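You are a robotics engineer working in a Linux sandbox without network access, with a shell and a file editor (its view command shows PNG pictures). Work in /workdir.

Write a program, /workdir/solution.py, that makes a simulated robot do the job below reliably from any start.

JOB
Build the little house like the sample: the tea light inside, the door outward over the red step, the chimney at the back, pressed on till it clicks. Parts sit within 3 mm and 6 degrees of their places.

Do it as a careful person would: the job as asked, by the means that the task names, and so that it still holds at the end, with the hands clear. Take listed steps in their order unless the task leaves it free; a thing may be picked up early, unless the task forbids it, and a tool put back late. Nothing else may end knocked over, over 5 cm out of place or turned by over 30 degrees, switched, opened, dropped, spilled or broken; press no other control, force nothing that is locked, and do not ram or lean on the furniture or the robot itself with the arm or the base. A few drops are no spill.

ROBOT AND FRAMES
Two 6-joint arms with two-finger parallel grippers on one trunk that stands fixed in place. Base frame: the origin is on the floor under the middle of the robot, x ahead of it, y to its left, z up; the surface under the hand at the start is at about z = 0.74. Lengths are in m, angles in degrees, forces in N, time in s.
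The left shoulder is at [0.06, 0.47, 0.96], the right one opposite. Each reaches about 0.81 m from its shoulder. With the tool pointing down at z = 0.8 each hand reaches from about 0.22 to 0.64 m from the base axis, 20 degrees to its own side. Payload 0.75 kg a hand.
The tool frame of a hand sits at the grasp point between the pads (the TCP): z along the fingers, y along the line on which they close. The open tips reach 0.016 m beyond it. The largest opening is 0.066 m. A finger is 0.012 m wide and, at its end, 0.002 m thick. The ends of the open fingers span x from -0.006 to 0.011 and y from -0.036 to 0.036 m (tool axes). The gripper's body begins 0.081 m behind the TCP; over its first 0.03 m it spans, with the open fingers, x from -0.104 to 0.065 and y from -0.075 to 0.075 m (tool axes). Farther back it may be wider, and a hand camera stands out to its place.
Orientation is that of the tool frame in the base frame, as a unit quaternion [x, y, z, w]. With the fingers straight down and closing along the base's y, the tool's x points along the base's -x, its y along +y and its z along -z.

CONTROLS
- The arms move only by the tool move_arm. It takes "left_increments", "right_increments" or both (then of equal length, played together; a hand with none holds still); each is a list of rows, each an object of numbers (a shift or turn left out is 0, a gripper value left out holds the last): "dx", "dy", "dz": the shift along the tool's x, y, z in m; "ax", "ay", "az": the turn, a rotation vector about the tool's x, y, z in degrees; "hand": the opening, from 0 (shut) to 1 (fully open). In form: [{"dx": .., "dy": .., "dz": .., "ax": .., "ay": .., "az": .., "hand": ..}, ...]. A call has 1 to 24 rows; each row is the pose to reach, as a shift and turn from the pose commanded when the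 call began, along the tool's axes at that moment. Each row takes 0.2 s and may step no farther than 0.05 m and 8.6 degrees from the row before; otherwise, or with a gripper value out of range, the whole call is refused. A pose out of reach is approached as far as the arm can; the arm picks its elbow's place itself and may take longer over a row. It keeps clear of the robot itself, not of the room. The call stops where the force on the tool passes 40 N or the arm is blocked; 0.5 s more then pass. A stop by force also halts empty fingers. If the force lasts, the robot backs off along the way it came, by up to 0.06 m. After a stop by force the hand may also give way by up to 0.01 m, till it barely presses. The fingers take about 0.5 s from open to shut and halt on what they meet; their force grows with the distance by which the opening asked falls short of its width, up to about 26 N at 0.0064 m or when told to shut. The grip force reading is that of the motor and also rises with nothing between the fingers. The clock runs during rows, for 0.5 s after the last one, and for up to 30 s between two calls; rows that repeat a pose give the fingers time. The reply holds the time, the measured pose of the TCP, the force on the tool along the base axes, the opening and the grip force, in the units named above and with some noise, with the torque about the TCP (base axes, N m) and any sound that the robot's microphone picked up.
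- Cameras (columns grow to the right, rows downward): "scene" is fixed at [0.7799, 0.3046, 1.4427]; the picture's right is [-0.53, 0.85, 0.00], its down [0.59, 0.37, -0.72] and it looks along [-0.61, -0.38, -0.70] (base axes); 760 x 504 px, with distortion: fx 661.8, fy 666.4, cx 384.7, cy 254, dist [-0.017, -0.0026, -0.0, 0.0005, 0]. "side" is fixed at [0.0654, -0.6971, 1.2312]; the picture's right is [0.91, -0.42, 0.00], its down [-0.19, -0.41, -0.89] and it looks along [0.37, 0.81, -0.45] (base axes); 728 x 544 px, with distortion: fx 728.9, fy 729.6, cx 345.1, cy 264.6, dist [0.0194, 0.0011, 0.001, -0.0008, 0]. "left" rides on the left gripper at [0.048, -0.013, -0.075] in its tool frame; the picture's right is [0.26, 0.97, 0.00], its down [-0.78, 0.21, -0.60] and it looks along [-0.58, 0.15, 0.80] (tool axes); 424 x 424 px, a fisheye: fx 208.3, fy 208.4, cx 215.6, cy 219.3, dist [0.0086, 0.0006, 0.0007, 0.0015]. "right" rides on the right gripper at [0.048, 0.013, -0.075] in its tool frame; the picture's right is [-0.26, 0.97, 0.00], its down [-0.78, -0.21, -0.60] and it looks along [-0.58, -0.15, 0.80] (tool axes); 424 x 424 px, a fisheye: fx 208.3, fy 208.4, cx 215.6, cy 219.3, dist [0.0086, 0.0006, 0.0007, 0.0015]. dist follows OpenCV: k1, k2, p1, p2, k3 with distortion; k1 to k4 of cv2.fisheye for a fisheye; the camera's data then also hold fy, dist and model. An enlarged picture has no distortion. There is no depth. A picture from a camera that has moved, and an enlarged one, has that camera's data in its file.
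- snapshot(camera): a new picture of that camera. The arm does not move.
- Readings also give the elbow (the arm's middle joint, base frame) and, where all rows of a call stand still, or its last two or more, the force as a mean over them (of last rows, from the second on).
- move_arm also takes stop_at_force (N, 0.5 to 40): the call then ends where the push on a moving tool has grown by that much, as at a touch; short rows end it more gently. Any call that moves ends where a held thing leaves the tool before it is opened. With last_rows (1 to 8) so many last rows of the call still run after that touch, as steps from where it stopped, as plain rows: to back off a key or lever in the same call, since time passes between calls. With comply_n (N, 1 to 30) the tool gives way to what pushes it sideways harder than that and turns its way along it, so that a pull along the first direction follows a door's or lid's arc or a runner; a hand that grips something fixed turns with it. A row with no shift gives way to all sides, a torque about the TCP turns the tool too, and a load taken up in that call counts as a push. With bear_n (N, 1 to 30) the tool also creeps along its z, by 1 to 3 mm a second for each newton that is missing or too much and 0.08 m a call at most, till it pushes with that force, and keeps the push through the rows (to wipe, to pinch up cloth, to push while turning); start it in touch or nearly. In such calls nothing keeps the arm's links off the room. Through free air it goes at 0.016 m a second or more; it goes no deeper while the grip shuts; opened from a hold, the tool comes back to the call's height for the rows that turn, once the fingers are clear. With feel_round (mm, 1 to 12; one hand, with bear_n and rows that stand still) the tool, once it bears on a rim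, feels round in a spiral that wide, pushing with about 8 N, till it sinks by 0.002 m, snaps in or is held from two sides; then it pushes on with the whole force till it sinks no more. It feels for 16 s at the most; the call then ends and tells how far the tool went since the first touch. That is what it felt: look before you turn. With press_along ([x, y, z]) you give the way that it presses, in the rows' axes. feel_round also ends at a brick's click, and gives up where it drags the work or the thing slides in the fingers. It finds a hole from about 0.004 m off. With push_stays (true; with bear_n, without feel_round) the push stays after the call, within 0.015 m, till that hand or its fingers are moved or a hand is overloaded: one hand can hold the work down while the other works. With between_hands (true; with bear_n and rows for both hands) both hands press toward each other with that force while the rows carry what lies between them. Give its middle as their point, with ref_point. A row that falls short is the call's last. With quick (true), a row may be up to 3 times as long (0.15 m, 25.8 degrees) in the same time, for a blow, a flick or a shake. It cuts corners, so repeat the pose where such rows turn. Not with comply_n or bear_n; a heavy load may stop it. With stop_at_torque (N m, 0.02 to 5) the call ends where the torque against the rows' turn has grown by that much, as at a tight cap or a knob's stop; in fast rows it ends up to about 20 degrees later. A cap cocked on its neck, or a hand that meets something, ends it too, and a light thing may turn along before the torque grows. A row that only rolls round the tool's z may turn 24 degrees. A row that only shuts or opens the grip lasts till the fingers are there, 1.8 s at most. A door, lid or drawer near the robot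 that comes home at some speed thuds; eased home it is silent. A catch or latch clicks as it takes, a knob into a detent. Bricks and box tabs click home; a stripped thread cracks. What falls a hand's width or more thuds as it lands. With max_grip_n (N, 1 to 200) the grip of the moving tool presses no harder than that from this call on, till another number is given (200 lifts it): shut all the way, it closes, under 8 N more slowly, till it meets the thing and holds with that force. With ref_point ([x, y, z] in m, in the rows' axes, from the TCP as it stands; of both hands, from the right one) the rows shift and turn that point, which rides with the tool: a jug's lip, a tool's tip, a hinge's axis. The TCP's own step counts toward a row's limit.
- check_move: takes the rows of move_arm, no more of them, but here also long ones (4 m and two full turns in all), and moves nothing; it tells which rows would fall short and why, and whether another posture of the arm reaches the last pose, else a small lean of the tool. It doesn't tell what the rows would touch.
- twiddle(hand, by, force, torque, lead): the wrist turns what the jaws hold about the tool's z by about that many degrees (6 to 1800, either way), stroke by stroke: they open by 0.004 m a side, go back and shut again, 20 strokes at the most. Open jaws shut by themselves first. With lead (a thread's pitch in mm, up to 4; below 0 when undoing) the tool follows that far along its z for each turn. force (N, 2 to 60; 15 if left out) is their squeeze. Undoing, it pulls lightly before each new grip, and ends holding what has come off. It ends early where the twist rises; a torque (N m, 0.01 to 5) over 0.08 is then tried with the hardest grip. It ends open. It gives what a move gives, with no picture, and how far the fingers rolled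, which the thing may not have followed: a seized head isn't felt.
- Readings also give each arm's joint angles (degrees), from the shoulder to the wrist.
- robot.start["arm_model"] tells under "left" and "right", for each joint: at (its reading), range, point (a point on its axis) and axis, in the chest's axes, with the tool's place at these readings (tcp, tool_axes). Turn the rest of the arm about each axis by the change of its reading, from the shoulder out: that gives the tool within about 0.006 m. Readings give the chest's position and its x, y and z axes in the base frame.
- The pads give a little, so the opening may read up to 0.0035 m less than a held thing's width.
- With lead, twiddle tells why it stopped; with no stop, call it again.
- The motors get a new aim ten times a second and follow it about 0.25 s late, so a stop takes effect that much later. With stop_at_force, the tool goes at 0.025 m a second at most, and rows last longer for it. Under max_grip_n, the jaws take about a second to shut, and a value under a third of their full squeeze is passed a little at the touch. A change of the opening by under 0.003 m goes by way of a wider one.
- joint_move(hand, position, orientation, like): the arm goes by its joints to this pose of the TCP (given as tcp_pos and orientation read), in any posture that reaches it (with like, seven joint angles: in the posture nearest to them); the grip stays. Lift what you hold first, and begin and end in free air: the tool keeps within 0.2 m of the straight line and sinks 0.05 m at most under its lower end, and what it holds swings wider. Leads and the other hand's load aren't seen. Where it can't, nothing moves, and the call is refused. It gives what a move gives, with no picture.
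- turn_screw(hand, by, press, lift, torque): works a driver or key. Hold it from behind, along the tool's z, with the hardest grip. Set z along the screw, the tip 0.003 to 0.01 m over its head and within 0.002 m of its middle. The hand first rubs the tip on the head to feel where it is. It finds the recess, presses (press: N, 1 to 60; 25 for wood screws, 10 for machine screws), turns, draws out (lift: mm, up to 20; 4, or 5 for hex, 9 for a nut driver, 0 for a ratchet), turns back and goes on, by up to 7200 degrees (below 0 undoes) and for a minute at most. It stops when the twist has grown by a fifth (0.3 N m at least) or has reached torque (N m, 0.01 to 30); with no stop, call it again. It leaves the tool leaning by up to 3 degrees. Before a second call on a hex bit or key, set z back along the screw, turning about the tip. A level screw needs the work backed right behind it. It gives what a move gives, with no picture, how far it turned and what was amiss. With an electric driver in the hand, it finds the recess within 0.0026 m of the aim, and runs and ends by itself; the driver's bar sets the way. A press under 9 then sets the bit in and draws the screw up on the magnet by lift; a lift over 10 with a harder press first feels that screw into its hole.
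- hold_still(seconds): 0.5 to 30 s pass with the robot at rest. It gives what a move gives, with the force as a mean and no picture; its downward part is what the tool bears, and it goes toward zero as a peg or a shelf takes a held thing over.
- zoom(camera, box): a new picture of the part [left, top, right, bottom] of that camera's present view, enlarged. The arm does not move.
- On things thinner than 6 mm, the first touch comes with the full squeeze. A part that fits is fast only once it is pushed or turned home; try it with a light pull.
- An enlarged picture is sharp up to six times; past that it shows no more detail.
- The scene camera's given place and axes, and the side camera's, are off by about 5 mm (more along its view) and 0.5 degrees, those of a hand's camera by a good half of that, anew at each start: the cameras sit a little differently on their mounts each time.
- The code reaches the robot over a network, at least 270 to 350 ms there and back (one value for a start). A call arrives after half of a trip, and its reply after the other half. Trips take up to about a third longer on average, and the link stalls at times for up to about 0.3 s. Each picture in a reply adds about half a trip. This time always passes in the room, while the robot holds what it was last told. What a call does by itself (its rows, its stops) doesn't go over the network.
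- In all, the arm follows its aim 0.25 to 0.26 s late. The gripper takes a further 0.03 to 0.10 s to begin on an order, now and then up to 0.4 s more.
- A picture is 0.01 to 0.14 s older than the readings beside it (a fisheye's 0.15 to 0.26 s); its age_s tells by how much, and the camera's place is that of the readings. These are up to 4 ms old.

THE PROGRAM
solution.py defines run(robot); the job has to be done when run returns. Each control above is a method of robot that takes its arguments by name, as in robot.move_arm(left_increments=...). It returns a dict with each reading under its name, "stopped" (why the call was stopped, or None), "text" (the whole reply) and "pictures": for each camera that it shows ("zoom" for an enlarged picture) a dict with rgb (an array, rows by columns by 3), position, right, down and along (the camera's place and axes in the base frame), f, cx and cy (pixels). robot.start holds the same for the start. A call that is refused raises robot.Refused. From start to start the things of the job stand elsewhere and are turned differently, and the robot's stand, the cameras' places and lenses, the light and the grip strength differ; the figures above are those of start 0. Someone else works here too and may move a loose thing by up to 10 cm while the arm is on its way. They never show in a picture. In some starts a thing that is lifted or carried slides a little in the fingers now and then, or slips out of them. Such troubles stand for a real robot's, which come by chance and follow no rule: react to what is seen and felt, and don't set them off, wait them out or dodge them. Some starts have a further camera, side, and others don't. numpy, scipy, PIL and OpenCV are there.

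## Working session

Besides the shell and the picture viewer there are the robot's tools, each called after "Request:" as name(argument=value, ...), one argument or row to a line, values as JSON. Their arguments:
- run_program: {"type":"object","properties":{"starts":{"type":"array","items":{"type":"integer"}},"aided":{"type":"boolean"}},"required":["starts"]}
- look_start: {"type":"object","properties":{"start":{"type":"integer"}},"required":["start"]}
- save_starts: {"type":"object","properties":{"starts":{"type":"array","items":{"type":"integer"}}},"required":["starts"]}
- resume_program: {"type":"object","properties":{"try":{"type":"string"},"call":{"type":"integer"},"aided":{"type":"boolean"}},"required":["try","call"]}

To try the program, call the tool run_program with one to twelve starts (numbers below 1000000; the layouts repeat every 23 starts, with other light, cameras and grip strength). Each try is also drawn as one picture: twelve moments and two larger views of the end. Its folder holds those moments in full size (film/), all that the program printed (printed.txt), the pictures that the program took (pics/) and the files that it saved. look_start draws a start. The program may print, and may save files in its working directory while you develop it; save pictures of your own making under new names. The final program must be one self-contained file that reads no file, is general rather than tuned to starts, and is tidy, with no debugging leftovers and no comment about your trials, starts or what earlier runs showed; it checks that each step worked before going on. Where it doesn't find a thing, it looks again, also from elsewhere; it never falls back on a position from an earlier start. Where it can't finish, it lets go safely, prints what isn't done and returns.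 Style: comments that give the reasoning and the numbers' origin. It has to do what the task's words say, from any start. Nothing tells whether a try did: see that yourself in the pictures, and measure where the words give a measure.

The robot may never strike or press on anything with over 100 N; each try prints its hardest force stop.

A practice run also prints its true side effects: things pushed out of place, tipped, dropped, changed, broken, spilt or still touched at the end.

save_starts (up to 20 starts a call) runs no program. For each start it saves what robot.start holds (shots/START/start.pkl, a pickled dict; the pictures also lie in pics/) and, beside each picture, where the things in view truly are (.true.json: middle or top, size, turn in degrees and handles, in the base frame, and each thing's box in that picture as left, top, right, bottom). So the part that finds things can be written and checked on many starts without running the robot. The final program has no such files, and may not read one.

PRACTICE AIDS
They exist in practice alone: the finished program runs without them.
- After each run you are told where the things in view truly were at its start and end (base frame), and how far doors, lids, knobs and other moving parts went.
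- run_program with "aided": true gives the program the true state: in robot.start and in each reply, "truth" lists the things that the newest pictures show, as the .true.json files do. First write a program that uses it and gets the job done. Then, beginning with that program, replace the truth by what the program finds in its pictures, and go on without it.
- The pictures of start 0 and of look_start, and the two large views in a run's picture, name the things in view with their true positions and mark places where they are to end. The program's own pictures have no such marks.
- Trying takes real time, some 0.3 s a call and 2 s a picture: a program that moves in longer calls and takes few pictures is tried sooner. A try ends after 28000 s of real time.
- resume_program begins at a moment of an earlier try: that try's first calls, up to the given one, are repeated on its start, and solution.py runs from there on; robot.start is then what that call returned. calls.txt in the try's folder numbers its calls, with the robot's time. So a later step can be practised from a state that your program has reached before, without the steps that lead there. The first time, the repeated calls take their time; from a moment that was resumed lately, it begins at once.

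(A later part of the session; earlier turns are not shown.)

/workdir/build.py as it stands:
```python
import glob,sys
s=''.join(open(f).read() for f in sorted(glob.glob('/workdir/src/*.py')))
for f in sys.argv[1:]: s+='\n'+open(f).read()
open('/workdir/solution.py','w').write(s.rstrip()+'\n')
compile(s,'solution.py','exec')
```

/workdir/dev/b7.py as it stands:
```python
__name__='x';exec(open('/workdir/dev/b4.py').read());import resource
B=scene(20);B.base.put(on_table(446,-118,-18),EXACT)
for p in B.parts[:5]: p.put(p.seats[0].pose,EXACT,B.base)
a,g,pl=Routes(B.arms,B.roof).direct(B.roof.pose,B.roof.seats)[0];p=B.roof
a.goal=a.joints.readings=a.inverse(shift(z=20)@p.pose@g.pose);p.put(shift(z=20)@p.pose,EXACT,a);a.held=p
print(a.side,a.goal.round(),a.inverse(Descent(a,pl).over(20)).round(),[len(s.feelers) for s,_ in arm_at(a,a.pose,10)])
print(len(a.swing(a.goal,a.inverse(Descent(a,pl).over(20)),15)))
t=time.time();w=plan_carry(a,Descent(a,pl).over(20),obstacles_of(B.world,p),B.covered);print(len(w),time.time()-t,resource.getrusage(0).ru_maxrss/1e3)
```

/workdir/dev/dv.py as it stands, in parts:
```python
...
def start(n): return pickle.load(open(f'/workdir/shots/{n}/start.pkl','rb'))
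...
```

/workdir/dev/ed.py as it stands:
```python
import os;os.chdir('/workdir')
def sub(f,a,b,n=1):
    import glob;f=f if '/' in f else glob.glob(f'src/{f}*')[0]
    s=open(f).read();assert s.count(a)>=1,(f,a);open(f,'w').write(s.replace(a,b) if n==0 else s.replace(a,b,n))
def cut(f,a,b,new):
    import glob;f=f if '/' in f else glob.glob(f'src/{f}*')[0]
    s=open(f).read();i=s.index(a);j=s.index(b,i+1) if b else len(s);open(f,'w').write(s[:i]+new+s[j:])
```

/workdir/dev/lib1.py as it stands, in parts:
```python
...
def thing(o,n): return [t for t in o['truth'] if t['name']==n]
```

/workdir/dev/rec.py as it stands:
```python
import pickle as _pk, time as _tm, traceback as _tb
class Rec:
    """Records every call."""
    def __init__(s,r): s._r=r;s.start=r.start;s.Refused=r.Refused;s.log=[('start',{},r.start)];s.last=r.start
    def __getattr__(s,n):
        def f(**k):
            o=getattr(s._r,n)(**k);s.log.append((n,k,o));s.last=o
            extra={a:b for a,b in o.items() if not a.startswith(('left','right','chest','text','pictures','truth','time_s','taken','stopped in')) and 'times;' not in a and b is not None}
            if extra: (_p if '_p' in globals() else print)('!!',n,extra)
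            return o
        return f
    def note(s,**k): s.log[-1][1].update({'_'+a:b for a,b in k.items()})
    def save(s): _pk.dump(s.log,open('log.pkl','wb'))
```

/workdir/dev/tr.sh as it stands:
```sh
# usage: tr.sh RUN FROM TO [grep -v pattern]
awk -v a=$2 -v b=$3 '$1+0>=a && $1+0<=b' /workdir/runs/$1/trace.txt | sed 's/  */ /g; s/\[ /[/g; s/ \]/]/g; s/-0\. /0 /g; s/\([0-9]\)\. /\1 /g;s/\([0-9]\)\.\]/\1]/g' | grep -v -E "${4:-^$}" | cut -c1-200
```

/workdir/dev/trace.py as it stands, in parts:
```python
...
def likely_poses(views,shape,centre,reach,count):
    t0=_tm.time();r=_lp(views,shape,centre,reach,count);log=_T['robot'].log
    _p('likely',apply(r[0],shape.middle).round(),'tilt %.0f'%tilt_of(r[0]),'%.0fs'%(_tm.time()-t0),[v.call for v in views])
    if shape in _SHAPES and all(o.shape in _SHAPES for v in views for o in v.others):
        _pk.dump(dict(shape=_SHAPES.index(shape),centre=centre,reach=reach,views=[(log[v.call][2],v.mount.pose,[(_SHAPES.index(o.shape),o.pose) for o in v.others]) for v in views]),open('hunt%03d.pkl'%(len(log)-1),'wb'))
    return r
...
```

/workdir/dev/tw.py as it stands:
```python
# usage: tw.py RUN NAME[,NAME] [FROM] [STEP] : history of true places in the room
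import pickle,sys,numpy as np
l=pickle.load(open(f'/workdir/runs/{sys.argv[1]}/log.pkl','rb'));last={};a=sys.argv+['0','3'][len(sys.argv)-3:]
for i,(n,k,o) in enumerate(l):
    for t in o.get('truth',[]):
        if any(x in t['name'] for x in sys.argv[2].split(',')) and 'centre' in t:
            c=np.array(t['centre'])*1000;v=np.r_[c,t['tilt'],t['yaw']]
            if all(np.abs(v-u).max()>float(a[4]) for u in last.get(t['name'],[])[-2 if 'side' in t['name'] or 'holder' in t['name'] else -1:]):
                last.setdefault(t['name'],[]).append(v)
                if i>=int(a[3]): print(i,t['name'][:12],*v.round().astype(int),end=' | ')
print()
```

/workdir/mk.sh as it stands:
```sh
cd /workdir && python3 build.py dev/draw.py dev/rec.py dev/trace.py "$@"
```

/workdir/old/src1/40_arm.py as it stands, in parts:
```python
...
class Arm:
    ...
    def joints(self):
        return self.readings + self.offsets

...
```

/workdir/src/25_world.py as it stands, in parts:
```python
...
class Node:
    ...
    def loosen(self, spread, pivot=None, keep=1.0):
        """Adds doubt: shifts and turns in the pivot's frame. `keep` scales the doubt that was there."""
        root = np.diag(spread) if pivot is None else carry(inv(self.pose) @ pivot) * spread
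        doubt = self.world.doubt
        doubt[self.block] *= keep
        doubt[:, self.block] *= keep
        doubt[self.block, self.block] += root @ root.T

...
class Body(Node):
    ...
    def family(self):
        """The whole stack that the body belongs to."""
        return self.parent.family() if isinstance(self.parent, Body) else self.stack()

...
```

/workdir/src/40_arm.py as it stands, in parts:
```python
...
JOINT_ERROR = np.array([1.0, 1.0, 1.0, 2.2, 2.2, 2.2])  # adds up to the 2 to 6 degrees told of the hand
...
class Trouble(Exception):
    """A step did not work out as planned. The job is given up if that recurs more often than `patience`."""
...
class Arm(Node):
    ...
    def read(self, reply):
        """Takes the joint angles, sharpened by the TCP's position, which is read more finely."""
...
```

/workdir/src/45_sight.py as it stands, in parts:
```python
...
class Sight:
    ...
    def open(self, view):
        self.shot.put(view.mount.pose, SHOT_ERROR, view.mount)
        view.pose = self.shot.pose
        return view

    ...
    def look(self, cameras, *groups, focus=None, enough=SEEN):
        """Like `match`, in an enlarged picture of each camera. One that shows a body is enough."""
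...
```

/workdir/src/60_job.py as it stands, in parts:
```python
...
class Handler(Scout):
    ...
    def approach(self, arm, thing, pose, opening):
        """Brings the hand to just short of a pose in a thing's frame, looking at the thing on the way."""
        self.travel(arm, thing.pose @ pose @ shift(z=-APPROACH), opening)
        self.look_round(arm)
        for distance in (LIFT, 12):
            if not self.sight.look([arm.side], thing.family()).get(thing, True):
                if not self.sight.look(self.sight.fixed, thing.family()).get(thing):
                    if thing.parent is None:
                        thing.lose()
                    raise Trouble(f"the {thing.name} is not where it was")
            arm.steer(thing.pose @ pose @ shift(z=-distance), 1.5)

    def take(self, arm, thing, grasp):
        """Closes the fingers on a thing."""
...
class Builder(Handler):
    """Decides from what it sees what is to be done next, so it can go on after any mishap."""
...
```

```bash
cd /workdir && cat > /tmp/e3.py <<'EOF'
exec(open('/workdir/dev/ed.py').read())
sub('60','''                    raise Trouble(f"the {thing.name} is not where it was")
            arm.steer''','''                    raise Trouble(f"the {thing.name} is not where it was")
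                arm.joints.loosen(JOINT_ERROR / 2)      # so it is the hand that is not where it seems
                self.sight.look([arm.side], thing.family())
            arm.steer''')
sub('dev/rec.py','''s.log.append((n,k,o));s.last=o''','''s.log.append((n,k,s.slim(o)));s.last=o''')
cut('dev/rec.py','''    def save(s)''',None,'''    def slim(s,o):
        if not o.get('pictures'): return o
        _pk.dump(o['pictures'],open('p%04d.tmp'%len(s.log),'wb'));return {**o,'pictures':'p%04d.tmp'%len(s.log)}
    def full(s,o): return {**o,'pictures':_pk.load(open(o['pictures'],'rb'))} if isinstance(o.get('pictures'),str) else o
    def save(s):
        import glob,os
        _pk.dump([(n,k,s.full(o) if n in('zoom','snapshot') else o) for n,k,o in s.log],open('log.pkl','wb'))
        for f in glob.glob('p*.tmp'): os.remove(f)
''')
sub('dev/trace.py','views=[(log[v.call][2],',"views=[(_T['robot'].full(log[v.call][2]),")
EOF
python3 /tmp/e3.py; sh dev/tr.sh 024_start51 400 440 '!!|glide' | cut -c1-170; python3 dev/tw.py 024_start51 chimney 395 1; cat dev/inject.py dev/cfg.py; head -40 dev/trace.py | cut -c1-220
```

```text
 401 762 see left chimney 0.56/88 [0.2 -0.2 -0.1 0 0 -0.1] 
 409 785 see left chimney 0.41/51 [-0.9 0 0.3 0.1 0.2 -0] MISS chimney
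 410 785 see scene chimney 0.00/0 [0 0 0 0 0 0] 
 411 785 see side chimney 0.00/48 [0 0 0 0 0 0] MISS chimney
 412 785 see left chimney 0.41/51 [-0.9 0 0.2 0.2 -0.1 -0.1] MISS chimney
 413 785 see scene chimney 0.00/0 [0 0 0 0 0 0] 
 414 785 see side chimney 0.00/0 [-28.1 -0.1 -1.8 0.1 -7.4 -0.1] 
 414 785 TROUBLE the chimney does not sit in the fingers as it did
 414 785 RECOVER
 416 793 see scene* sample 0.87/326 | holder 1.00/237 | base+ 0.88/293 
 416 793 RESUME left 
 416 793 DELIVER left P(roof [401 23 882])
 416 793 PUT left P(roof [401 23 882])
 420 807 see left* sample+ 0.98/522 [0.1 0 -0.6 0.1 0 -0.1] 
 421 807 see left base+ 0.98/442 [0.6 0.1 0.1 -0.1 -0.1 0] | chimney 0.99/48 [-1.1 0.2 -0.4 0.9 -1 0] 
 422 807 see scene base+ 0.89/298 [0.1 -0.1 0 0 0 -0.1] | chimney 0.98/41 [0.1 0 0.1 -0.1 0.5 -0.3] 
 423 807 see side base+ 0.07/129 [1.4 -1.2 1.4 0 -0.1 0] | chimney 0.00/0 [0 0 0 0 0 -0] MISS roof
 426 815 see left base+ 0.97/420 [0.2 -0.1 0.1 0.1 0 -0] | chimney 0.97/49 [0 -0.2 0 0 0.1 0.1] 
 427 815 see scene base+ 0.86/289 [0.2 0 -0.1 0 0 -0] | chimney 0.97/48 [0.1 -0.1 0 0 0.1 -0.5] 
 428 815 see side base+ 0.06/139 [1.4 -1.3 1.6 0 -0.1 0] | chimney 0.00/0 [0 0 0 0 0 0] MISS roof
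 431 824 see left base+ 0.98/396 [0 0.4 -0.2 0 0 0.1] | chimney 0.83/50 [0 -0.1 0.1 0 -0.1 0] 
 432 824 see scene base+ 0.82/257 [0.1 -0.1 -0.1 0 0 -0.1] | chimney 0.69/43 [0.2 0 0.2 0 0.2 -0.4] 
 433 824 see side base+ 0.06/153 [1.3 -0.8 1.4 0 -0.1 0] | chimney 0.00/0 [0 0 0 0 0 -0] MISS roof
 433 824 PRESS left 
 435 834 RELEASE left roof
 439 841 see left base+ 0.99/527 [0.3 -0.2 -0.2 0 0 0] 
 440 841 see scene base+ 0.89/917 [0.2 0.2 -0.1 0 0 -0.1] 
408 chimney 230 13 770 1 12 | 415 chimney 231 12 790 1 12 | 417 chimney 333 111 791 4 86 | 418 chimney 393 23 923 1 134 | 424 chimney 393 24 908 1 134 | 425 chimney 392 22 911 1 134 | 429 chimney 392 24 899 0 134 | 434 chimney 393 24 894 0 135 | 467 chimney 393 24 917 0 135 | 474 chimney 395 20 905 1 135 | 475 chimney 392 21 903 0 135 | 479 chimney 392 22 894 0 134 | 
# development only: opens the fingers on purpose during a carry, to exercise the recovery
_I={}
_follow=Arm.follow
def _inj_follow(s,goals):
    if not _I:
        _I['r']=r=np.random.default_rng(SALT+int(abs(sum(s.link.start['left_tcp_pos']))*1e4));_I['names']=list(r.choice(DROPS,min(NDROP,len(DROPS)),replace=False));print('inject',*_I['names'])
    if s.held and s.held.name in _I['names'] and len(goals)>6:
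        _I['names']=[n for n in _I['names'] if n!=s.held.name];k=max(1,_I['r'].integers(-2,len(goals)-1))
        aims=[]
        for goal in goals[:k+2]:
            s.lead=np.clip(s.lead+6*(goal-s.goal),-FRICTION,FRICTION);s.goal=goal;aims.append(goal+s.lead)
        s.send(aims[:k]);_p('INJECT',s.held.name,k,len(goals),s.held.middle.round())
        try: s.send(aims[k:],s.width+7)
        except Trouble: s.pinching=True;raise
        p=s.held;s.held=None;p.lose();p.upset=True;s.start_afresh();raise Trouble(f'the {p.name} was dropped')
    _follow(s,goals)
Arm.follow=_inj_follow
SALT=2;NDROP=3;DROPS=['tea light','side wall','door gable','window gable','roof','chimney']
# development wrapper: logs what the program does into trace.txt and overlays into oNNN.jpg
import os as _os
_run=run;_T={'depth':0,'fits':[],'out':None,'truth':{}}
def _p(*a):
    r=_T['robot'];print('%4d %4.0f'%(len(r.log)-1,_T.get('t',0)),'  '*_T['depth'],*a,file=_T['out'],flush=True)
def _nm(x): return getattr(x,'name',None) or getattr(x,'side',None) or ('G(lean %.0f hd %.0f tip %s w%.0f)'%(180-tilt_of(x.pose),wrap(yaw_of(x.pose)+180),apply(x.pose,TIP).round(),x.width) if isinstance(x,Grasp) else 'P(
def _off(p): return min((to_six(inv(q.pose)@p.pose) for q in p.seats),key=norm).round(1)
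def _step(cls,n):
    f=getattr(cls,n)
    def g(s,*a,**k):
        _T['b']=s;_p(n.upper(),*[_nm(x) for x in a]);_T['depth']+=1;p=a[0].held if n=='deliver' else None
        try: r=f(s,*a,**k)
        except Trouble as e:
            if not getattr(e,'told',0): e.told=1;_p('TROUBLE',e);print('@%d'%(len(_T['robot'].log)-1),end=' ')
            raise
        finally: _T['depth']-=1
        if n=='deliver': _p('=>',p.name,_off(p))
        if n=='measure_house': _p('=>',*[_off(p) for p in s.parts if p.parent])
        if n=='survey': _p('cal',*[(x.side[0],x.joints.local) for x in s.arms])
        if n=='slide_base': _p('=>',site_of(s.base))
        if n in('hunt','find'):
            for p in (a if n=='hunt' else a[0] if len(a[0])<4 else []): _p('=>',p.name,p.middle.round(1),'tilt %.0f yaw %.0f'%(tilt_of(p.pose),yaw_of(p.pose)),_truth(p))
        return r
    setattr(cls,n,g)
def _truth(p):
    for n,k,o in _T['robot'].log[::-1][:12]:
        t=[(np.array(t['centre'])*1000,t['tilt'],t['yaw']) for t in o.get('truth',[]) if p.name in t['name']]
        if t: return 'TRUE %s tilt %s yaw %s'%min(t,key=lambda t:norm(t[0]-p.middle))
    return ''
for _n in 'survey find hunt hunt_at inspect take pick put press release deliver slide_base recover find_door measure_house resume set_down advance leave drag'.split():
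    if hasattr(Builder,_n): _step(Builder,_n)
def _wrap(cls,n,after):
    f=getattr(cls,n)
    def g(s,*a,**k):
        r=f(s,*a,**k);after(s,r,*a,**k);return r
    setattr(cls,n,g)
def _glide(s,r,pose,*a,**k):
    pt=s.held.local[:3,3] if s.held else TIP
    _p('glide',(apply(s.pose,pt)-apply(pose,pt)).round(1),'push %g'%(a[1] if len(a)>1 else k.get('push',0)),'w %.1f'%s.width,'z %.1f'%(apply(pose,pt)[2]-740))
_wrap(Arm,'glide',_glide)
```

```bash
cd /workdir && sh dev/tr.sh 024_start51 433 500 'see' | cut -c1-220
```

```text
 433 824 PRESS left 
 434 824 !! move_arm {'heard': 'snap'}
 435 834 glide [0.6 0.1 0.5] push 2.5 w 16.2 z 142.0
 435 834 RELEASE left roof
 437 840 glide [0 1.4 -2.1] push 0 w 32.1 z 172.9
 441 841 => chimney [-0.5 -0.2 0.4 0 -0.3 0.1]
 442 841 MEASURE_HOUSE
 454 868 => [0.6 0.2 0.5 0.1 -0.3 0] [-0.3 -0.2 0.2 -0.6 0.2 -0.2] [-0.3 -0.2 0.3 -0.2 0.1 -0.5] [0.5 0.2 0.2 0.2 0.1 -0.4] [0.3 0.3 0.1 -0.7 0.1 0.3] [0.3 2.1 0.1 -0.1 -0.1 0.2] [-0.2 0 0.6 0 -0.1 0]
 454 868 ADVANCE roof
 454 868 PICK left roof G(lean 10 hd -90 tip [0 0 52] w13)
 454 868 TAKE left roof G(lean 10 hd -90 tip [0 0 52] w13)
 460 882 glide [0.5 -0.1 0.5] push 0 w 26.1 z 150.3
 462 886 glide [0.3 0.3 0.6] push 0 w 26.1 z 142.4
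 463 891 glide [1.1 0.8 -0.5] push 0 w 26.1 z 130.6
 464 894 glide [0.5 1.6 -2.7] push 0 w 26.1 z 130.6
 465 898 glide [0.8 -0.4 -0.5] push 0 w 26.1 z 130.6
 467 905 glide [-0.1 0.8 0.7] push 0 w 13.4 z 100.0
 470 905 DELIVER left P(base [403 -5 818])
 470 905 PUT left P(base [403 -5 818])
 475 915 glide [-0.9 0.1 2.4] push 0 w 13.4 z 85.0
 479 923 glide [-1.1 0.7 0.3] push 0.3 w 13.4 z 78.0
 479 923 RELEASE left base
 481 930 glide [-0.8 0.3 -2] push 0 w 25.6 z 148.0
 485 931 => roof [-0.3 0.4 0.2 -0.2 0 -0.1]
 486 931 MEASURE_HOUSE
 497 957 => [0.6 0.2 0.5 0.1 -0.3 0] [-0.3 -0.1 0.2 -0.6 0.2 -0.2] [-0.3 -0.1 0.3 0 0.2 -0.3] [0 0.1 0.2 0.1 0.1 -0.4] [-0.1 0.3 0.1 0.1 0.1 0.6] [-0.2 0.2 0.1 -0.1 0 -0.1] [-0.2 0 0.6 0 -0.1 -0.5]
 497 957 LEAVE
```

```bash
cd /workdir && cat > dev/cfg.py <<'EOF'
_N=int(_os.getcwd().split('start')[-1]) if 'start' in _os.getcwd() else 0
SALT=3;NDROP=1;DROPS=[['side wall','door gable','window gable'][_N%3]]
_rinit=Rec.__init__
def _ri(s,r):
    _rinit(s,r)
    if _N%2: s.start={**s.start,'pictures':{k:v for k,v in s.start['pictures'].items() if k!='side'}};s.log[0]=('start',{},s.start);print('no side')
Rec.__init__=_ri
if _N in (92,93):
    NDROP=0;Builder.move_base=lambda *a:False;print('no slide')
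EOF
sh mk.sh dev/cfg.py dev/inject.py && python3 dev/b7.py && rm -rf runs/01*/log.pkl runs/01*/pics; df -h /workdir | tail -1
```

```text
right [ 22.  44.  67.  -5.  70. 100.] [ 42.  34.  69.   3.  72. -31.] [215, 181, 181, 40, 411]
22
55 0.20478034019470215 141.828
/dev/vda        252G   18G   64G  22% /
```

Request:
run_program(
  starts=[92,93,66,75,77,78,79,80,83,84,86,87],
  aided=true,
)

```text
start 92: the program ran to its end; ended at 894 s after 411 calls; force stops 0; side effects: none; picture: runs/025_start92/film.png
truly, at the start (base frame, m): house base middle [0.469, -0.101, 0.754], turned 99.0 degrees; battery tea light middle [0.388, 0.056, 0.758], turned -8.0 degrees; door gable middle [0.429, 0.167, 0.801], turned 29.0 degrees; window gable middle [0.391, 0.233, 0.801], turned 29.0 degrees; side wall middle [0.41, 0.2, 0.782], turned 29.0 degrees; side wall middle [0.447, 0.134, 0.782], turned 29.0 degrees; house roof middle [0.323, -0.121, 0.777], turned -86.0 degrees; chimney middle [0.363, -0.01, 0.752], turned -73.0 degrees; parts holder middle [0.419, 0.183, 0.748], turned -61.0 degrees; blue rag middle [0.589, 0.266, 0.743], its own corners [[0.507, 0.336, 0.743], [0.519, 0.189, 0.743], [0.665, 0.197, 0.746], [0.654, 0.344, 0.743]], 100% lying open; finished house middle [0.425, -0.259, 0.823], turned -92.0 degrees; sample card middle [0.299, -0.265, 0.752], turned -90.0 degrees; pine shelf block middle [0.762, 0.275, 0.749], turned -94.0 degrees; staff middle [0.425, -0.487, 0.817], turned -90.0 degrees
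truly, at the end (base frame, m): house base middle [0.469, -0.1, 0.754], turned 99.0 degrees; battery tea light middle [0.47, -0.1, 0.776], turned -26.0 degrees; door gable middle [0.502, -0.096, 0.811], turned 99.0 degrees; window gable middle [0.438, -0.106, 0.811], turned -81.0 degrees; side wall middle [0.475, -0.135, 0.792], turned 9.0 degrees; side wall middle [0.464, -0.066, 0.792], turned 9.0 degrees; house roof middle [0.47, -0.1, 0.856], turned 99.0 degrees; chimney middle [0.443, -0.105, 0.894], turned -124.0 degrees; staff middle [0.425, -0.487, 0.817], turned -90.0 degrees; hat bobble middle [0.28, -0.5, 0.749], turned -90.0 degrees; toy drum middle [0.34, -0.5, 0.752], turned -90.0 degrees; nutcracker arm middle [0.425, -0.535, 0.78], turned -90.0 degrees; nutcracker body middle [0.315, -0.6, 0.778], turned -100.0 degrees; nutcracker arm middle [0.425, -0.583, 0.78], turned -90.0 degrees; finished house middle [0.425, -0.259, 0.823], turned -92.0 degrees; sample card middle [0.299, -0.265, 0.752], turned -90.0 degrees
no slide
inject
The house is built.

start 93: the program ran to its end; ended at 1492 s after 686 calls; force stops 0; side effects: none; picture: runs/025_start93/film.png
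truly, at the start (base frame, m): house base middle [0.433, -0.13, 0.754], turned -144.0 degrees; battery tea light middle [0.31, -0.027, 0.758], turned -67.0 degrees; door gable middle [0.414, 0.034, 0.801], turned -17.0 degrees; window gable middle [0.436, 0.107, 0.801], turned -17.0 degrees; side wall middle [0.425, 0.07, 0.782], turned -17.0 degrees; side wall middle [0.403, -0.003, 0.782], turned -17.0 degrees; house roof middle [0.372, -0.276, 0.777], turned -91.0 degrees; chimney middle [0.252, -0.126, 0.752], turned 35.0 degrees; parts holder middle [0.419, 0.052, 0.748], turned -107.0 degrees; finished house middle [0.447, -0.451, 0.823], turned -125.0 degrees; blue rag middle [0.589, 0.116, 0.743], its own corners [[0.507, 0.186, 0.743], [0.519, 0.039, 0.743], [0.665, 0.047, 0.746], [0.654, 0.194, 0.743]], 100% lying open; sample card middle [0.299, -0.415, 0.752], turned -90.0 degrees; staff middle [0.425, -0.637, 0.817], turned -90.0 degrees
truly, at the end (base frame, m): house base middle [0.433, -0.13, 0.754], turned -144.0 degrees; battery tea light middle [0.434, -0.13, 0.776], turned -97.0 degrees; door gable middle [0.415, -0.104, 0.811], turned -144.0 degrees; window gable middle [0.452, -0.156, 0.811], turned 36.0 degrees; side wall middle [0.462, -0.109, 0.792], turned -54.0 degrees; side wall middle [0.405, -0.15, 0.792], turned 125.0 degrees; house roof middle [0.434, -0.13, 0.855], turned -144.0 degrees; chimney middle [0.45, -0.153, 0.894], turned -111.0 degrees; sample card middle [0.299, -0.415, 0.752], turned -90.0 degrees; finished house middle [0.447, -0.451, 0.823], turned -125.0 degrees; toy drum middle [0.34, -0.65, 0.752], turned -90.0 degrees; hat bobble middle [0.28, -0.65, 0.749], turned -90.0 degrees; parts holder middle [0.425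, -0.685, 0.754], turned -90.0 degrees; decoupage glue lid middle [0.583, -0.652, 0.832], turned -110.0 degrees; nutcracker body middle [0.315, -0.75, 0.778], turned -100.0 degrees; nutcracker arm middle [0.425, -0.733, 0.78], turned -90.0 degrees
no slide
no side
inject
@209 Trouble: the chimney is not to be found.
The house is built.

start 66: the program ran to its end; ended at 1172 s after 534 calls; force stops 0; side effects: none; picture: runs/025_start66/film.png
truly, at the start (base frame, m): house base middle [0.591, -0.12, 0.754], turned -96.0 degrees; battery tea light middle [0.449, -0.065, 0.758], turned 6.0 degrees; door gable middle [0.474, 0.043, 0.801], turned -1.0 degrees; window gable middle [0.475, 0.119, 0.801], turned -1.0 degrees; side wall middle [0.474, 0.081, 0.782], turned -1.0 degrees; side wall middle [0.474, 0.005, 0.782], turned -1.0 degrees; house roof middle [0.555, -0.283, 0.777], turned -166.0 degrees; chimney middle [0.446, -0.206, 0.752], turned -20.0 degrees; parts holder middle [0.474, 0.062, 0.748], turned -91.0 degrees; sample card middle [0.449, -0.415, 0.752], turned -90.0 degrees
truly, at the end (base frame, m): house base middle [0.444, -0.116, 0.754], turned -17.0 degrees; battery tea light middle [0.443, -0.115, 0.776], turned 49.0 degrees; door gable middle [0.434, -0.148, 0.811], turned -18.0 degrees; window gable middle [0.453, -0.085, 0.811], turned -18.0 degrees; side wall middle [0.41, -0.106, 0.792], turned -107.0 degrees; side wall middle [0.477, -0.126, 0.792], turned 73.0 degrees; house roof middle [0.443, -0.118, 0.856], turned -17.0 degrees; chimney middle [0.451, -0.092, 0.894], turned -37.0 degrees; sample card middle [0.449, -0.415, 0.752], turned -90.0 degrees; finished house middle [0.569, -0.441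, 0.823], turned -92.0 degrees
inject side wall
@123 Trouble: the side wall was dropped.
@332 Trouble: the roof is not where it was.
@411 Trouble: the roof is not where it was.
The house is built.

start 75: the program ran to its end; ended at 1012 s after 445 calls; force stops 0; side effects: none; picture: runs/025_start75/film.png
truly, at the start (base frame, m): house base middle [0.467, -0.264, 0.754], turned -115.0 degrees; battery tea light middle [0.369, -0.127, 0.758], turned -102.0 degrees; door gable middle [0.355, -0.005, 0.801], turned -7.0 degrees; window gable middle [0.365, 0.071, 0.801], turned -7.0 degrees; side wall middle [0.36, 0.033, 0.782], turned -7.0 degrees; side wall middle [0.35, -0.042, 0.782], turned -7.0 degrees; house roof middle [0.313, -0.347, 0.777], turned -93.0 degrees; chimney middle [0.293, -0.147, 0.752], turned 177.0 degrees; parts holder middle [0.358, 0.014, 0.748], turned -97.0 degrees; finished house middle [0.457, -0.504, 0.823], turned -70.0 degrees; blue rag middle [0.589, 0.066, 0.743], its own corners [[0.507, 0.136, 0.743], [0.519, -0.011, 0.743], [0.665, -0.003, 0.746], [0.654, 0.144, 0.743]], 100% lying open; sample card middle [0.299, -0.465, 0.752], turned -90.0 degrees; staff middle [0.425, -0.687, 0.817], turned -90.0 degrees; decoupage glue lid middle [0.583, -0.702, 0.832], turned -110.0 degrees
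truly, at the end (base frame, m): house base middle [0.467, -0.264, 0.754], turned -115.0 degrees; battery tea light middle [0.467, -0.263, 0.776], turned -124.0 degrees; door gable middle [0.437, -0.25, 0.811], turned -115.0 degrees; window gable middle [0.496, -0.277, 0.811], turned 65.0 degrees; side wall middle [0.481, -0.232, 0.792], turned -25.0 degrees; side wall middle [0.452, -0.295, 0.792], turned -25.0 degrees; house roof middle [0.466, -0.264, 0.855], turned -115.0 degrees; chimney middle [0.491, -0.276, 0.894], turned -174.0 degrees; sample card middle [0.299, -0.465, 0.752], turned -90.0 degrees; finished house middle [0.457, -0.504, 0.823], turned -70.0 degrees; staff middle [0.425, -0.687, 0.817], turned -90.0 degrees; hat bobble middle [0.28, -0.7, 0.749], turned -90.0 degrees; toy drum middle [0.34, -0.7, 0.752], turned -90.0 degrees; nutcracker arm middle [0.425, -0.735, 0.78], turned -90.0 degrees
no side
inject side wall
@95 Trouble: the side wall was dropped.
The house is built.

start 77: the program ran to its end; ended at 967 s after 416 calls; force stops 0; side effects: none; picture: runs/025_start77/film.png
truly, at the start (base frame, m): house base middle [0.453, -0.005, 0.754], turned -175.0 degrees; battery tea light middle [0.285, -0.006, 0.758], turned -63.0 degrees; door gable middle [0.365, 0.167, 0.801], turned -17.0 degrees; window gable middle [0.386, 0.24, 0.801], turned -17.0 degrees; side wall middle [0.376, 0.204, 0.782], turned -17.0 degrees; side wall middle [0.354, 0.131, 0.782], turned -17.0 degrees; house roof middle [0.327, -0.132, 0.777], turned -90.0 degrees; chimney middle [0.344, 0.029, 0.752], turned 91.0 degrees; finished house middle [0.415, -0.294, 0.823], turned -76.0 degrees; sample card middle [0.299, -0.265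, 0.752], turned -90.0 degrees; parts holder middle [0.37, 0.185, 0.748], turned -107.0 degrees; blue rag middle [0.589, 0.266, 0.743], its own corners [[0.507, 0.336, 0.743], [0.519, 0.189, 0.743], [0.665, 0.197, 0.746], [0.654, 0.344, 0.743]], 100% lying open; staff middle [0.425, -0.487, 0.817], turned -90.0 degrees
truly, at the end (base frame, m): house base middle [0.453, -0.005, 0.754], turned -175.0 degrees; battery tea light middle [0.452, -0.005, 0.776], turned -148.0 degrees; door gable middle [0.45, 0.027, 0.811], turned -175.0 degrees; window gable middle [0.456, -0.037, 0.811], turned 5.0 degrees; side wall middle [0.488, -0.002, 0.792], turned -85.0 degrees; side wall middle [0.418, -0.009, 0.792], turned -85.0 degrees; house roof middle [0.453, -0.005, 0.855], turned -175.0 degrees; chimney middle [0.455, -0.033, 0.894], turned 130.0 degrees; staff middle [0.425, -0.487, 0.817], turned -90.0 degrees; toy drum middle [0.34, -0.5, 0.752], turned -90.0 degrees; hat bobble middle [0.28, -0.5, 0.749], turned -90.0 degrees; finished house middle [0.415, -0.294, 0.823], turned -76.0 degrees; nutcracker arm middle [0.425, -0.535, 0.78], turned -90.0 degrees; nutcracker body middle [0.315, -0.6, 0.778], turned -100.0 degrees; nutcracker arm middle [0.425, -0.583, 0.78], turned -90.0 degrees; sample card middle [0.299, -0.265, 0.752], turned -90.0 degrees
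no side
inject window gable
@212 Trouble: the window gable was dropped.
The house is built.

start 78: the program ran to its end; ended at 1397 s after 634 calls; force stops 0; side effects: none; picture: runs/025_start78/film.png
truly, at the start (base frame, m): house base middle [0.56, -0.076, 0.754], turned -179.0 degrees; battery tea light middle [0.414, -0.071, 0.758], turned -100.0 degrees; door gable middle [0.528, 0.122, 0.801], turned -15.0 degrees; window gable middle [0.548, 0.196, 0.801], turned -15.0 degrees; side wall middle [0.538, 0.159, 0.782], turned -15.0 degrees; side wall middle [0.518, 0.085, 0.782], turned -15.0 degrees; house roof middle [0.38, -0.179, 0.777], turned 11.0 degrees; chimney middle [0.512, -0.214, 0.752], turned -169.0 degrees; parts holder middle [0.533, 0.141, 0.748], turned -105.0 degrees; sample card middle [0.399, -0.315, 0.752], turned -90.0 degrees; finished house middle [0.574, -0.326, 0.823], turned -75.0 degrees
truly, at the end (base frame, m): house base middle [0.42, -0.007, 0.754], turned 179.0 degrees; battery tea light middle [0.42, -0.007, 0.776], turned -39.0 degrees; door gable middle [0.42, 0.025, 0.811], turned 178.0 degrees; window gable middle [0.419, -0.039, 0.811], turned -1.0 degrees; side wall middle [0.455, -0.008, 0.792], turned -91.0 degrees; side wall middle [0.385, -0.006, 0.792], turned 89.0 degrees; house roof middle [0.419, -0.007, 0.856], turned 179.0 degrees; chimney middle [0.419, -0.035, 0.894], turned -7.0 degrees; hat bobble middle [0.38, -0.55, 0.749], turned -90.0 degrees; staff middle [0.525, -0.537, 0.817], turned -90.0 degrees; sample card middle [0.399, -0.315, 0.752], turned -90.0 degrees; toy drum middle [0.44, -0.55, 0.752], turned -90.0 degrees; nutcracker body middle [0.415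, -0.65, 0.778], turned -100.0 degrees; nutcracker arm middle [0.525, -0.585, 0.78], turned -90.0 degrees; finished house middle [0.574, -0.326, 0.823], turned -75.0 degrees; parts holder middle [0.525, -0.585, 0.754], turned -90.0 degrees
inject side wall
@133 Trouble: the side wall was dropped.
@434 Trouble: the roof slipped out of the fingers.
The house is built.

start 79: the program ran to its end; ended at 944 s after 412 calls; force stops 0; side effects: none; picture: runs/025_start79/film.png
truly, at the start (base frame, m): house base middle [0.572, -0.103, 0.754], turned 18.0 degrees; battery tea light middle [0.408, -0.064, 0.758], turned -39.0 degrees; door gable middle [0.489, 0.079, 0.801], turned 9.0 degrees; window gable middle [0.477, 0.154, 0.801], turned 9.0 degrees; side wall middle [0.483, 0.117, 0.782], turned 9.0 degrees; side wall middle [0.495, 0.042, 0.782], turned 9.0 degrees; house roof middle [0.428, -0.229, 0.777], turned -89.0 degrees; chimney middle [0.361, -0.15, 0.752], turned -88.0 degrees; sample card middle [0.399, -0.365, 0.752], turned -90.0 degrees; finished house middle [0.546, -0.402, 0.823], turned -70.0 degrees; parts holder middle [0.486, 0.098, 0.748], turned -81.0 degrees
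truly, at the end (base frame, m): house base middle [0.443, -0.063, 0.754], turned -23.0 degrees; battery tea light middle [0.443, -0.063, 0.776], turned -93.0 degrees; door gable middle [0.43, -0.093, 0.811], turned -23.0 degrees; window gable middle [0.455, -0.034, 0.811], turned -24.0 degrees; side wall middle [0.41, -0.049, 0.792], turned -113.0 degrees; side wall middle [0.475, -0.077, 0.792], turned 67.0 degrees; house roof middle [0.443, -0.063, 0.856], turned -23.0 degrees; chimney middle [0.453, -0.038, 0.894], turned -145.0 degrees; sample card middle [0.399, -0.365, 0.752], turned -90.0 degrees; staff middle [0.525, -0.587, 0.817], turned -90.0 degrees; hat bobble middle [0.38, -0.6, 0.749], turned -90.0 degrees; finished house middle [0.546, -0.402, 0.823], turned -70.0 degrees; toy drum middle [0.44, -0.6, 0.752], turned -90.0 degrees; nutcracker body middle [0.415, -0.7, 0.778], turned -100.0 degrees; nutcracker arm middle [0.525, -0.635, 0.78], turned -90.0 degrees; parts holder middle [0.525, -0.635, 0.754], turned -90.0 degrees
no side
inject door gable
@191 Trouble: the door gable was dropped.
The house is built.

start 80: the program ran to its end; ended at 1033 s after 469 calls; force stops 0; side effects: none; picture: runs/025_start80/film.png
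truly, at the start (base frame, m): house base middle [0.469, -0.159, 0.754], turned -44.0 degrees; battery tea light middle [0.234, 0.042, 0.758], turned 146.0 degrees; door gable middle [0.368, 0.065, 0.801], turned -27.0 degrees; window gable middle [0.402, 0.133, 0.801], turned -27.0 degrees; side wall middle [0.385, 0.099, 0.782], turned -27.0 degrees; side wall middle [0.351, 0.031, 0.782], turned -27.0 degrees; house roof middle [0.294, -0.248, 0.777], turned -101.0 degrees; chimney middle [0.306, -0.049, 0.752], turned -107.0 degrees; parts holder middle [0.377, 0.082, 0.748], turned -117.0 degrees; finished house middle [0.462, -0.377, 0.823], turned -76.0 degrees; sample card middle [0.299, -0.365, 0.752], turned -90.0 degrees; blue rag middle [0.589, 0.166, 0.743], its own corners [[0.507, 0.236, 0.743], [0.519, 0.089, 0.743], [0.665, 0.097, 0.746], [0.654, 0.244, 0.743]], 100% lying open; staff middle [0.425, -0.587, 0.817], turned -90.0 degrees; toy drum middle [0.34, -0.6, 0.752], turned -90.0 degrees; decoupage glue lid middle [0.583, -0.602, 0.832], turned -110.0 degrees; nutcracker arm middle [0.425, -0.635, 0.78], turned -90.0 degrees
truly, at the end (base frame, m): house base middle [0.394, -0.086, 0.754], turned -24.0 degrees; battery tea light middle [0.395, -0.086, 0.776], turned 37.0 degrees; door gable middle [0.382, -0.115, 0.811], turned -25.0 degrees; window gable middle [0.408, -0.056, 0.811], turned -24.0 degrees; side wall middle [0.363, -0.071, 0.792], turned -115.0 degrees; side wall middle [0.427, -0.1, 0.792], turned 65.0 degrees; house roof middle [0.395, -0.086, 0.856], turned -24.0 degrees; chimney middle [0.406, -0.061, 0.894], turned -98.0 degrees; staff middle [0.425, -0.587, 0.817], turned -90.0 degrees; sample card middle [0.299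, -0.365, 0.752], turned -90.0 degrees; finished house middle [0.462, -0.377, 0.823], turned -76.0 degrees; hat bobble middle [0.28, -0.6, 0.749], turned -90.0 degrees; toy drum middle [0.34, -0.6, 0.752], turned -90.0 degrees; nutcracker arm middle [0.425, -0.635, 0.78], turned -90.0 degrees; parts holder middle [0.425, -0.635, 0.754], turned -90.0 degrees; nutcracker body middle [0.315, -0.7, 0.778], turned -100.0 degrees
inject window gable
@249 Trouble: the window gable was dropped.
The house is built.

start 83: the program ran to its end; ended at 1112 s after 468 calls; force stops 0; side effects: none; picture: runs/025_start83/film.png
truly, at the start (base frame, m): house base middle [0.455, 0.017, 0.754], turned 156.0 degrees; battery tea light middle [0.273, 0.04, 0.758], turned 54.0 degrees; door gable middle [0.366, 0.176, 0.801], turned 21.0 degrees; window gable middle [0.34, 0.247, 0.801], turned 21.0 degrees; side wall middle [0.353, 0.212, 0.782], turned 21.0 degrees; side wall middle [0.38, 0.141, 0.782], turned 21.0 degrees; house roof middle [0.295, -0.112, 0.777], turned 102.0 degrees; chimney middle [0.407, -0.1, 0.752], turned -13.0 degrees; parts holder middle [0.36, 0.194, 0.748], turned -69.0 degrees; sample card middle [0.299, -0.265, 0.752], turned -90.0 degrees; finished house middle [0.468, -0.261, 0.823], turned -55.0 degrees
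truly, at the end (base frame, m): house base middle [0.408, 0.016, 0.754], turned 158.0 degrees; battery tea light middle [0.408, 0.015, 0.776], turned 153.0 degrees; door gable middle [0.42, 0.045, 0.811], turned 158.0 degrees; window gable middle [0.396, -0.014, 0.811], turned 157.0 degrees; side wall middle [0.44, 0.002, 0.792], turned -112.0 degrees; side wall middle [0.375, 0.029, 0.792], turned -112.0 degrees; house roof middle [0.408, 0.016, 0.856], turned 158.0 degrees; chimney middle [0.397, -0.01, 0.894], turned -5.0 degrees; staff middle [0.425, -0.487, 0.817], turned -90.0 degrees; hat bobble middle [0.28, -0.5, 0.749], turned -90.0 degrees; toy drum middle [0.34, -0.5, 0.752], turned -90.0 degrees; nutcracker arm middle [0.425, -0.535, 0.78], turned -90.0 degrees; nutcracker body middle [0.315, -0.6, 0.778], turned -100.0 degrees; sample card middle [0.299, -0.265, 0.752], turned -90.0 degrees; nutcracker arm middle [0.425, -0.583, 0.78], turned -90.0 degrees; parts holder middle [0.425, -0.535, 0.754], turned -90.0 degrees
no side
inject window gable
@234 Trouble: the window gable was dropped.
@353 Trouble: the roof slipped out of the fingers.
The house is built.

start 84: the program ran to its end; ended at 1011 s after 470 calls; force stops 0; side effects: none; picture: runs/025_start84/film.png
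truly, at the start (base frame, m): house base middle [0.415, -0.064, 0.754], turned -68.0 degrees; battery tea light middle [0.27, 0.006, 0.758], turned 110.0 degrees; door gable middle [0.382, 0.097, 0.801], turned 2.0 degrees; window gable middle [0.379, 0.173, 0.801], turned 2.0 degrees; side wall middle [0.38, 0.135, 0.782], turned 2.0 degrees; side wall middle [0.383, 0.059, 0.782], turned 2.0 degrees; house roof middle [0.295, -0.236, 0.777], turned -84.0 degrees; chimney middle [0.266, -0.132, 0.752], turned -33.0 degrees; finished house middle [0.452, -0.276, 0.823], turned -93.0 degrees; sample card middle [0.299, -0.365, 0.752], turned -90.0 degrees; parts holder middle [0.381, 0.116, 0.748], turned -88.0 degrees; staff middle [0.425, -0.587, 0.817], turned -90.0 degrees
truly, at the end (base frame, m): house base middle [0.392, -0.063, 0.754], turned -67.0 degrees; battery tea light middle [0.392, -0.062, 0.776], turned -16.0 degrees; door gable middle [0.363, -0.075, 0.811], turned -67.0 degrees; window gable middle [0.422, -0.051, 0.811], turned -66.0 degrees; side wall middle [0.378, -0.031, 0.792], turned 23.0 degrees; side wall middle [0.406, -0.095, 0.792], turned -157.0 degrees; house roof middle [0.393, -0.063, 0.856], turned -67.0 degrees; chimney middle [0.419, -0.052, 0.894], turned -159.0 degrees; staff middle [0.425, -0.587, 0.817], turned -90.0 degrees; sample card middle [0.299, -0.365, 0.752], turned -90.0 degrees; finished house middle [0.452, -0.276, 0.823], turned -93.0 degrees; toy drum middle [0.34, -0.6, 0.752], turned -90.0 degrees; hat bobble middle [0.28, -0.6, 0.749], turned -90.0 degrees; nutcracker arm middle [0.425, -0.635, 0.78], turned -90.0 degrees; parts holder middle [0.425, -0.635, 0.754], turned -90.0 degrees; nutcracker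 body middle [0.315, -0.7, 0.778], turned -100.0 degrees
inject side wall
@131 Trouble: the side wall was dropped.
The house is built.

start 86: the program ran to its end; ended at 1184 s after 553 calls; force stops 0; side effects: none; picture: runs/025_start86/film.png
truly, at the start (base frame, m): house base middle [0.572, -0.137, 0.754], turned 38.0 degrees; battery tea light middle [0.41, -0.052, 0.758], turned 66.0 degrees; door gable middle [0.471, 0.088, 0.801], turned 8.0 degrees; window gable middle [0.461, 0.164, 0.801], turned 8.0 degrees; side wall middle [0.466, 0.126, 0.782], turned 8.0 degrees; side wall middle [0.476, 0.051, 0.782], turned 8.0 degrees; house roof middle [0.421, -0.227, 0.777], turned -85.0 degrees; chimney middle [0.434, -0.124, 0.752], turned -57.0 degrees; sample card middle [0.399, -0.365, 0.752], turned -90.0 degrees; finished house middle [0.559, -0.333, 0.823], turned -107.0 degrees; parts holder middle [0.469, 0.107, 0.748], turned -82.0 degrees
truly, at the end (base frame, m): house base middle [0.45, -0.055, 0.754], turned -14.0 degrees; battery tea light middle [0.45, -0.054, 0.776], turned -5.0 degrees; door gable middle [0.442, -0.086, 0.811], turned -14.0 degrees; window gable middle [0.457, -0.024, 0.811], turned 166.0 degrees; side wall middle [0.415, -0.047, 0.792], turned -104.0 degrees; side wall middle [0.483, -0.063, 0.792], turned 76.0 degrees; house roof middle [0.45, -0.054, 0.856], turned -14.0 degrees; chimney middle [0.456, -0.027, 0.894], turned -74.0 degrees; sample card middle [0.399, -0.365, 0.752], turned -90.0 degrees; staff middle [0.525, -0.587, 0.817], turned -90.0 degrees; hat bobble middle [0.38, -0.6, 0.749], turned -90.0 degrees; toy drum middle [0.44, -0.6, 0.752], turned -90.0 degrees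; finished house middle [0.559, -0.333, 0.823], turned -107.0 degrees; nutcracker body middle [0.415, -0.7, 0.778], turned -100.0 degrees; nutcracker arm middle [0.525, -0.635, 0.78], turned -90.0 degrees; parts holder middle [0.525, -0.635, 0.754], turned -90.0 degrees
inject window gable
@275 Trouble: the window gable was dropped.
The house is built.

start 87: the program ran to its end; ended at 1658 s after 715 calls; force stops 0; side effects: none; picture: runs/025_start87/film.png
truly, at the start (base frame, m): house base middle [0.446, -0.163, 0.754], turned -63.0 degrees; battery tea light middle [0.284, -0.217, 0.758], turned -35.0 degrees; door gable middle [0.382, -0.008, 0.801], turned -3.0 degrees; window gable middle [0.386, 0.068, 0.801], turned -3.0 degrees; side wall middle [0.384, 0.03, 0.782], turned -3.0 degrees; side wall middle [0.38, -0.045, 0.782], turned -3.0 degrees; house roof middle [0.313, -0.32, 0.777], turned -81.0 degrees; chimney middle [0.417, -0.275, 0.752], turned -89.0 degrees; parts holder middle [0.383, 0.011, 0.748], turned -93.0 degrees; finished house middle [0.463, -0.439, 0.823], turned -115.0 degrees; sample card middle [0.299, -0.465, 0.752], turned -90.0 degrees; blue rag middle [0.589, 0.066, 0.743], its own corners [[0.507, 0.136, 0.743], [0.519, -0.011, 0.743], [0.665, -0.003, 0.746], [0.654, 0.144, 0.743]], 100% lying open; staff middle [0.425, -0.687, 0.817], turned -90.0 degrees; toy drum middle [0.34, -0.7, 0.752], turned -90.0 degrees; hat bobble middle [0.28, -0.7, 0.749], turned -90.0 degrees
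truly, at the end (base frame, m): house base middle [0.446, -0.163, 0.754], turned -63.0 degrees; battery tea light middle [0.446, -0.162, 0.776], turned 172.0 degrees; door gable middle [0.417, -0.177, 0.811], turned -63.0 degrees; window gable middle [0.475, -0.148, 0.811], turned 117.0 degrees; side wall middle [0.43, -0.131, 0.792], turned 27.0 degrees; side wall middle [0.462, -0.194, 0.792], turned 27.0 degrees; house roof middle [0.446, -0.163, 0.856], turned -63.0 degrees; chimney middle [0.471, -0.15, 0.894], turned -93.0 degrees; sample card middle [0.299, -0.465, 0.752], turned -90.0 degrees; finished house middle [0.463, -0.439, 0.823], turned -115.0 degrees; staff middle [0.425, -0.687, 0.817], turned -90.0 degrees; hat bobble middle [0.28, -0.7, 0.749], turned -90.0 degrees; toy drum middle [0.34, -0.7, 0.752], turned -90.0 degrees; nutcracker arm middle [0.425, -0.735, 0.78], turned -90.0 degrees
no side
inject side wall
@106 Trouble: the side wall was dropped.
@254 Trouble: the door gable slipped out of the fingers.
@325 Trouble: something is in the way of the left hand.
@488 Trouble: the roof does not go in.
The house is built.
```

```bash
cd /workdir; cp -r src old/src_v5; for r in runs/025_*; do echo $r $(grep -A16 MEASURE_HOUSE $r/trace.txt | grep "=>" | tail -1 | sed 's/  */ /g; s/\[ /[/g' | grep -o "\[[^]]*\]" | awk '{gsub(/[][]/,""); printf "%.1f ", sqrt($1*$1+$2*$2+$3*$3)}'); done; sh dev/tr.sh 025_start93 1 260 'glide|see|!!' | cut -c1-150 | head -50
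```

```text
runs/025_start66 0.5 0.3 0.4 0.4 0.5 2.6 0.5
runs/025_start75 0.9 0.3 0.5 0.2 0.2 0.9 0.7
runs/025_start77 0.7 0.2 0.5 0.4 0.4 0.5 0.7
runs/025_start78 0.6 0.2 0.2 0.6 0.5 1.0 0.8
runs/025_start79 0.6 0.4 0.4 0.3 0.4 0.6 0.7
runs/025_start80 0.8 0.4 0.5 0.4 0.6 0.5 0.7
runs/025_start83 0.8 0.5 0.5 0.5 0.5 0.8 0.7
runs/025_start84 0.7 0.2 0.3 0.5 0.5 0.9 0.5
runs/025_start86 0.5 0.5 0.5 0.3 0.4 0.5 0.7
runs/025_start87 0.8 0.5 0.2 0.7 0.4 0.4 0.6
runs/025_start92 1.0 0.3 0.4 0.3 0.4 1.2 0.7
runs/025_start93 0.9 0.4 0.1 0.3 0.3 0.5 0.7
 7 21 FIND sample,base,holder,roof,tea light,chimney
 16 21 try scene sample 0.82 [448 -452 740 0 0 -125] 
 16 21 try scene sample 0.79 [447 -452 740 0 0 -125] 
 17 21 try scene base 0.94 [432 -129 740 0 0 -144] 
 17 21 try scene base 0.94 [432 -129 740 0 0 -144] 
 18 21 try scene holder 0.89 [418 52 740 0 0 -107] 
 18 21 try scene holder 0.89 [418 52 740 0 0 -107] 
 19 21 try scene roof 0.85 [371 -276 740 0 0 -91] 
 19 21 try scene roof 0.85 [371 -276 740 0 0 -91] 
 20 21 try scene tea light 0.93 [308 -27 740 0 0 1] 
 20 21 try scene tea light 0.96 [308 -28 740 0 0 2] 
 21 21 try scene chimney 0.01 [575 284 740 0 0 0] 
 21 21 try scene chimney 0.01 [537 283 740 0 0 -180] 
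 22 21 try scene chimney 0.05 [383 -541 740 0 0 -1] 
 22 21 try scene chimney 0.04 [383 -542 740 0 0 -1] 
 23 21 try scene chimney 0.15 [613 -391 740 0 0 -0] 
 23 21 try scene chimney 0.14 [612 -390 740 0 0 -0] 
 45 56 try left chimney 0.01 [596 305 740 0 0 0] 
 45 56 try left chimney 0.04 [594 304 740 0 0 0] 
 46 56 try left chimney 0.11 [214 146 740 0 0 -1] 
 46 56 try left chimney 0.11 [214 147 740 0 0 -1] 
 47 56 try left chimney 0.00 [215 -225 740 0 0 0] 
 47 56 try left chimney 0.00 [215 -225 740 0 0 0] 
 59 73 try right chimney 0.01 [626 240 740 0 0 0] 
 59 73 try right chimney 0.01 [626 240 740 0 0 -0] 
 60 73 try right chimney 0.03 [212 -255 740 0 0 -2] 
 60 73 try right chimney 0.04 [212 -255 740 0 0 -2] 
 61 73 try right chimney 0.05 [420 227 740 0 0 -0] 
 61 73 try right chimney 0.04 [420 227 740 0 0 0] 
 71 84 try right chimney 0.00 [525 -35 740 0 0 0] 
 71 84 try right chimney 0.00 [563 -35 740 0 0 -180] 
 72 84 try right chimney 0.07 [210 -197 740 0 0 -0] 
 72 84 try right chimney 0.00 [209 -187 740 0 0 3] 
 73 84 try right chimney 0.00 [207 -445 740 0 0 4] 
 73 84 try right chimney 0.00 [245 -443 740 0 0 -176] 
 84 96 try right chimney 0.14 [639 317 740 0 0 -0] 
 84 96 try right chimney 0.12 [639 316 740 0 0 -0] 
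 96 112 try left chimney 0.00 [474 -288 740 0 0 0] 
 96 112 try left chimney 0.00 [474 -288 740 0 0 0] 
 107 126 try right chimney 0.00 [531 10 740 0 0 0] 
 107 126 try right chimney 0.00 [569 11 740 0 0 -180] 
 116 135 try right chimney 0.00 [593 -493 740 0 0 0] 
 116 135 try right chimney 0.15 [555 -495 740 0 0 180] 
 116 135 HUNT chimney
 116 135 HUNT_AT chimney [390 0 752] 
 128 166 likely [404 13 768] tilt 89 7s [117, 121, 125, 128]
 128 166 try scene chimney 0.01 [403 4 765 -39 92 71] [0.02 0.01 0 0.03 0.01 0.01 0.03 0.04] [117, 121, 125, 128]
 128 166 HUNT_AT chimney [483.5 0 752] 
 139 195 likely [533 54 754] tilt 143 8s [129, 132, 135, 139]
 139 195 try scene chimney 0.16 [532 52 758 48 -158 44] [0.05 0.07 0.15 0.06 0.13 0.09 0.22 0.24] [129, 132, 135, 139]
```

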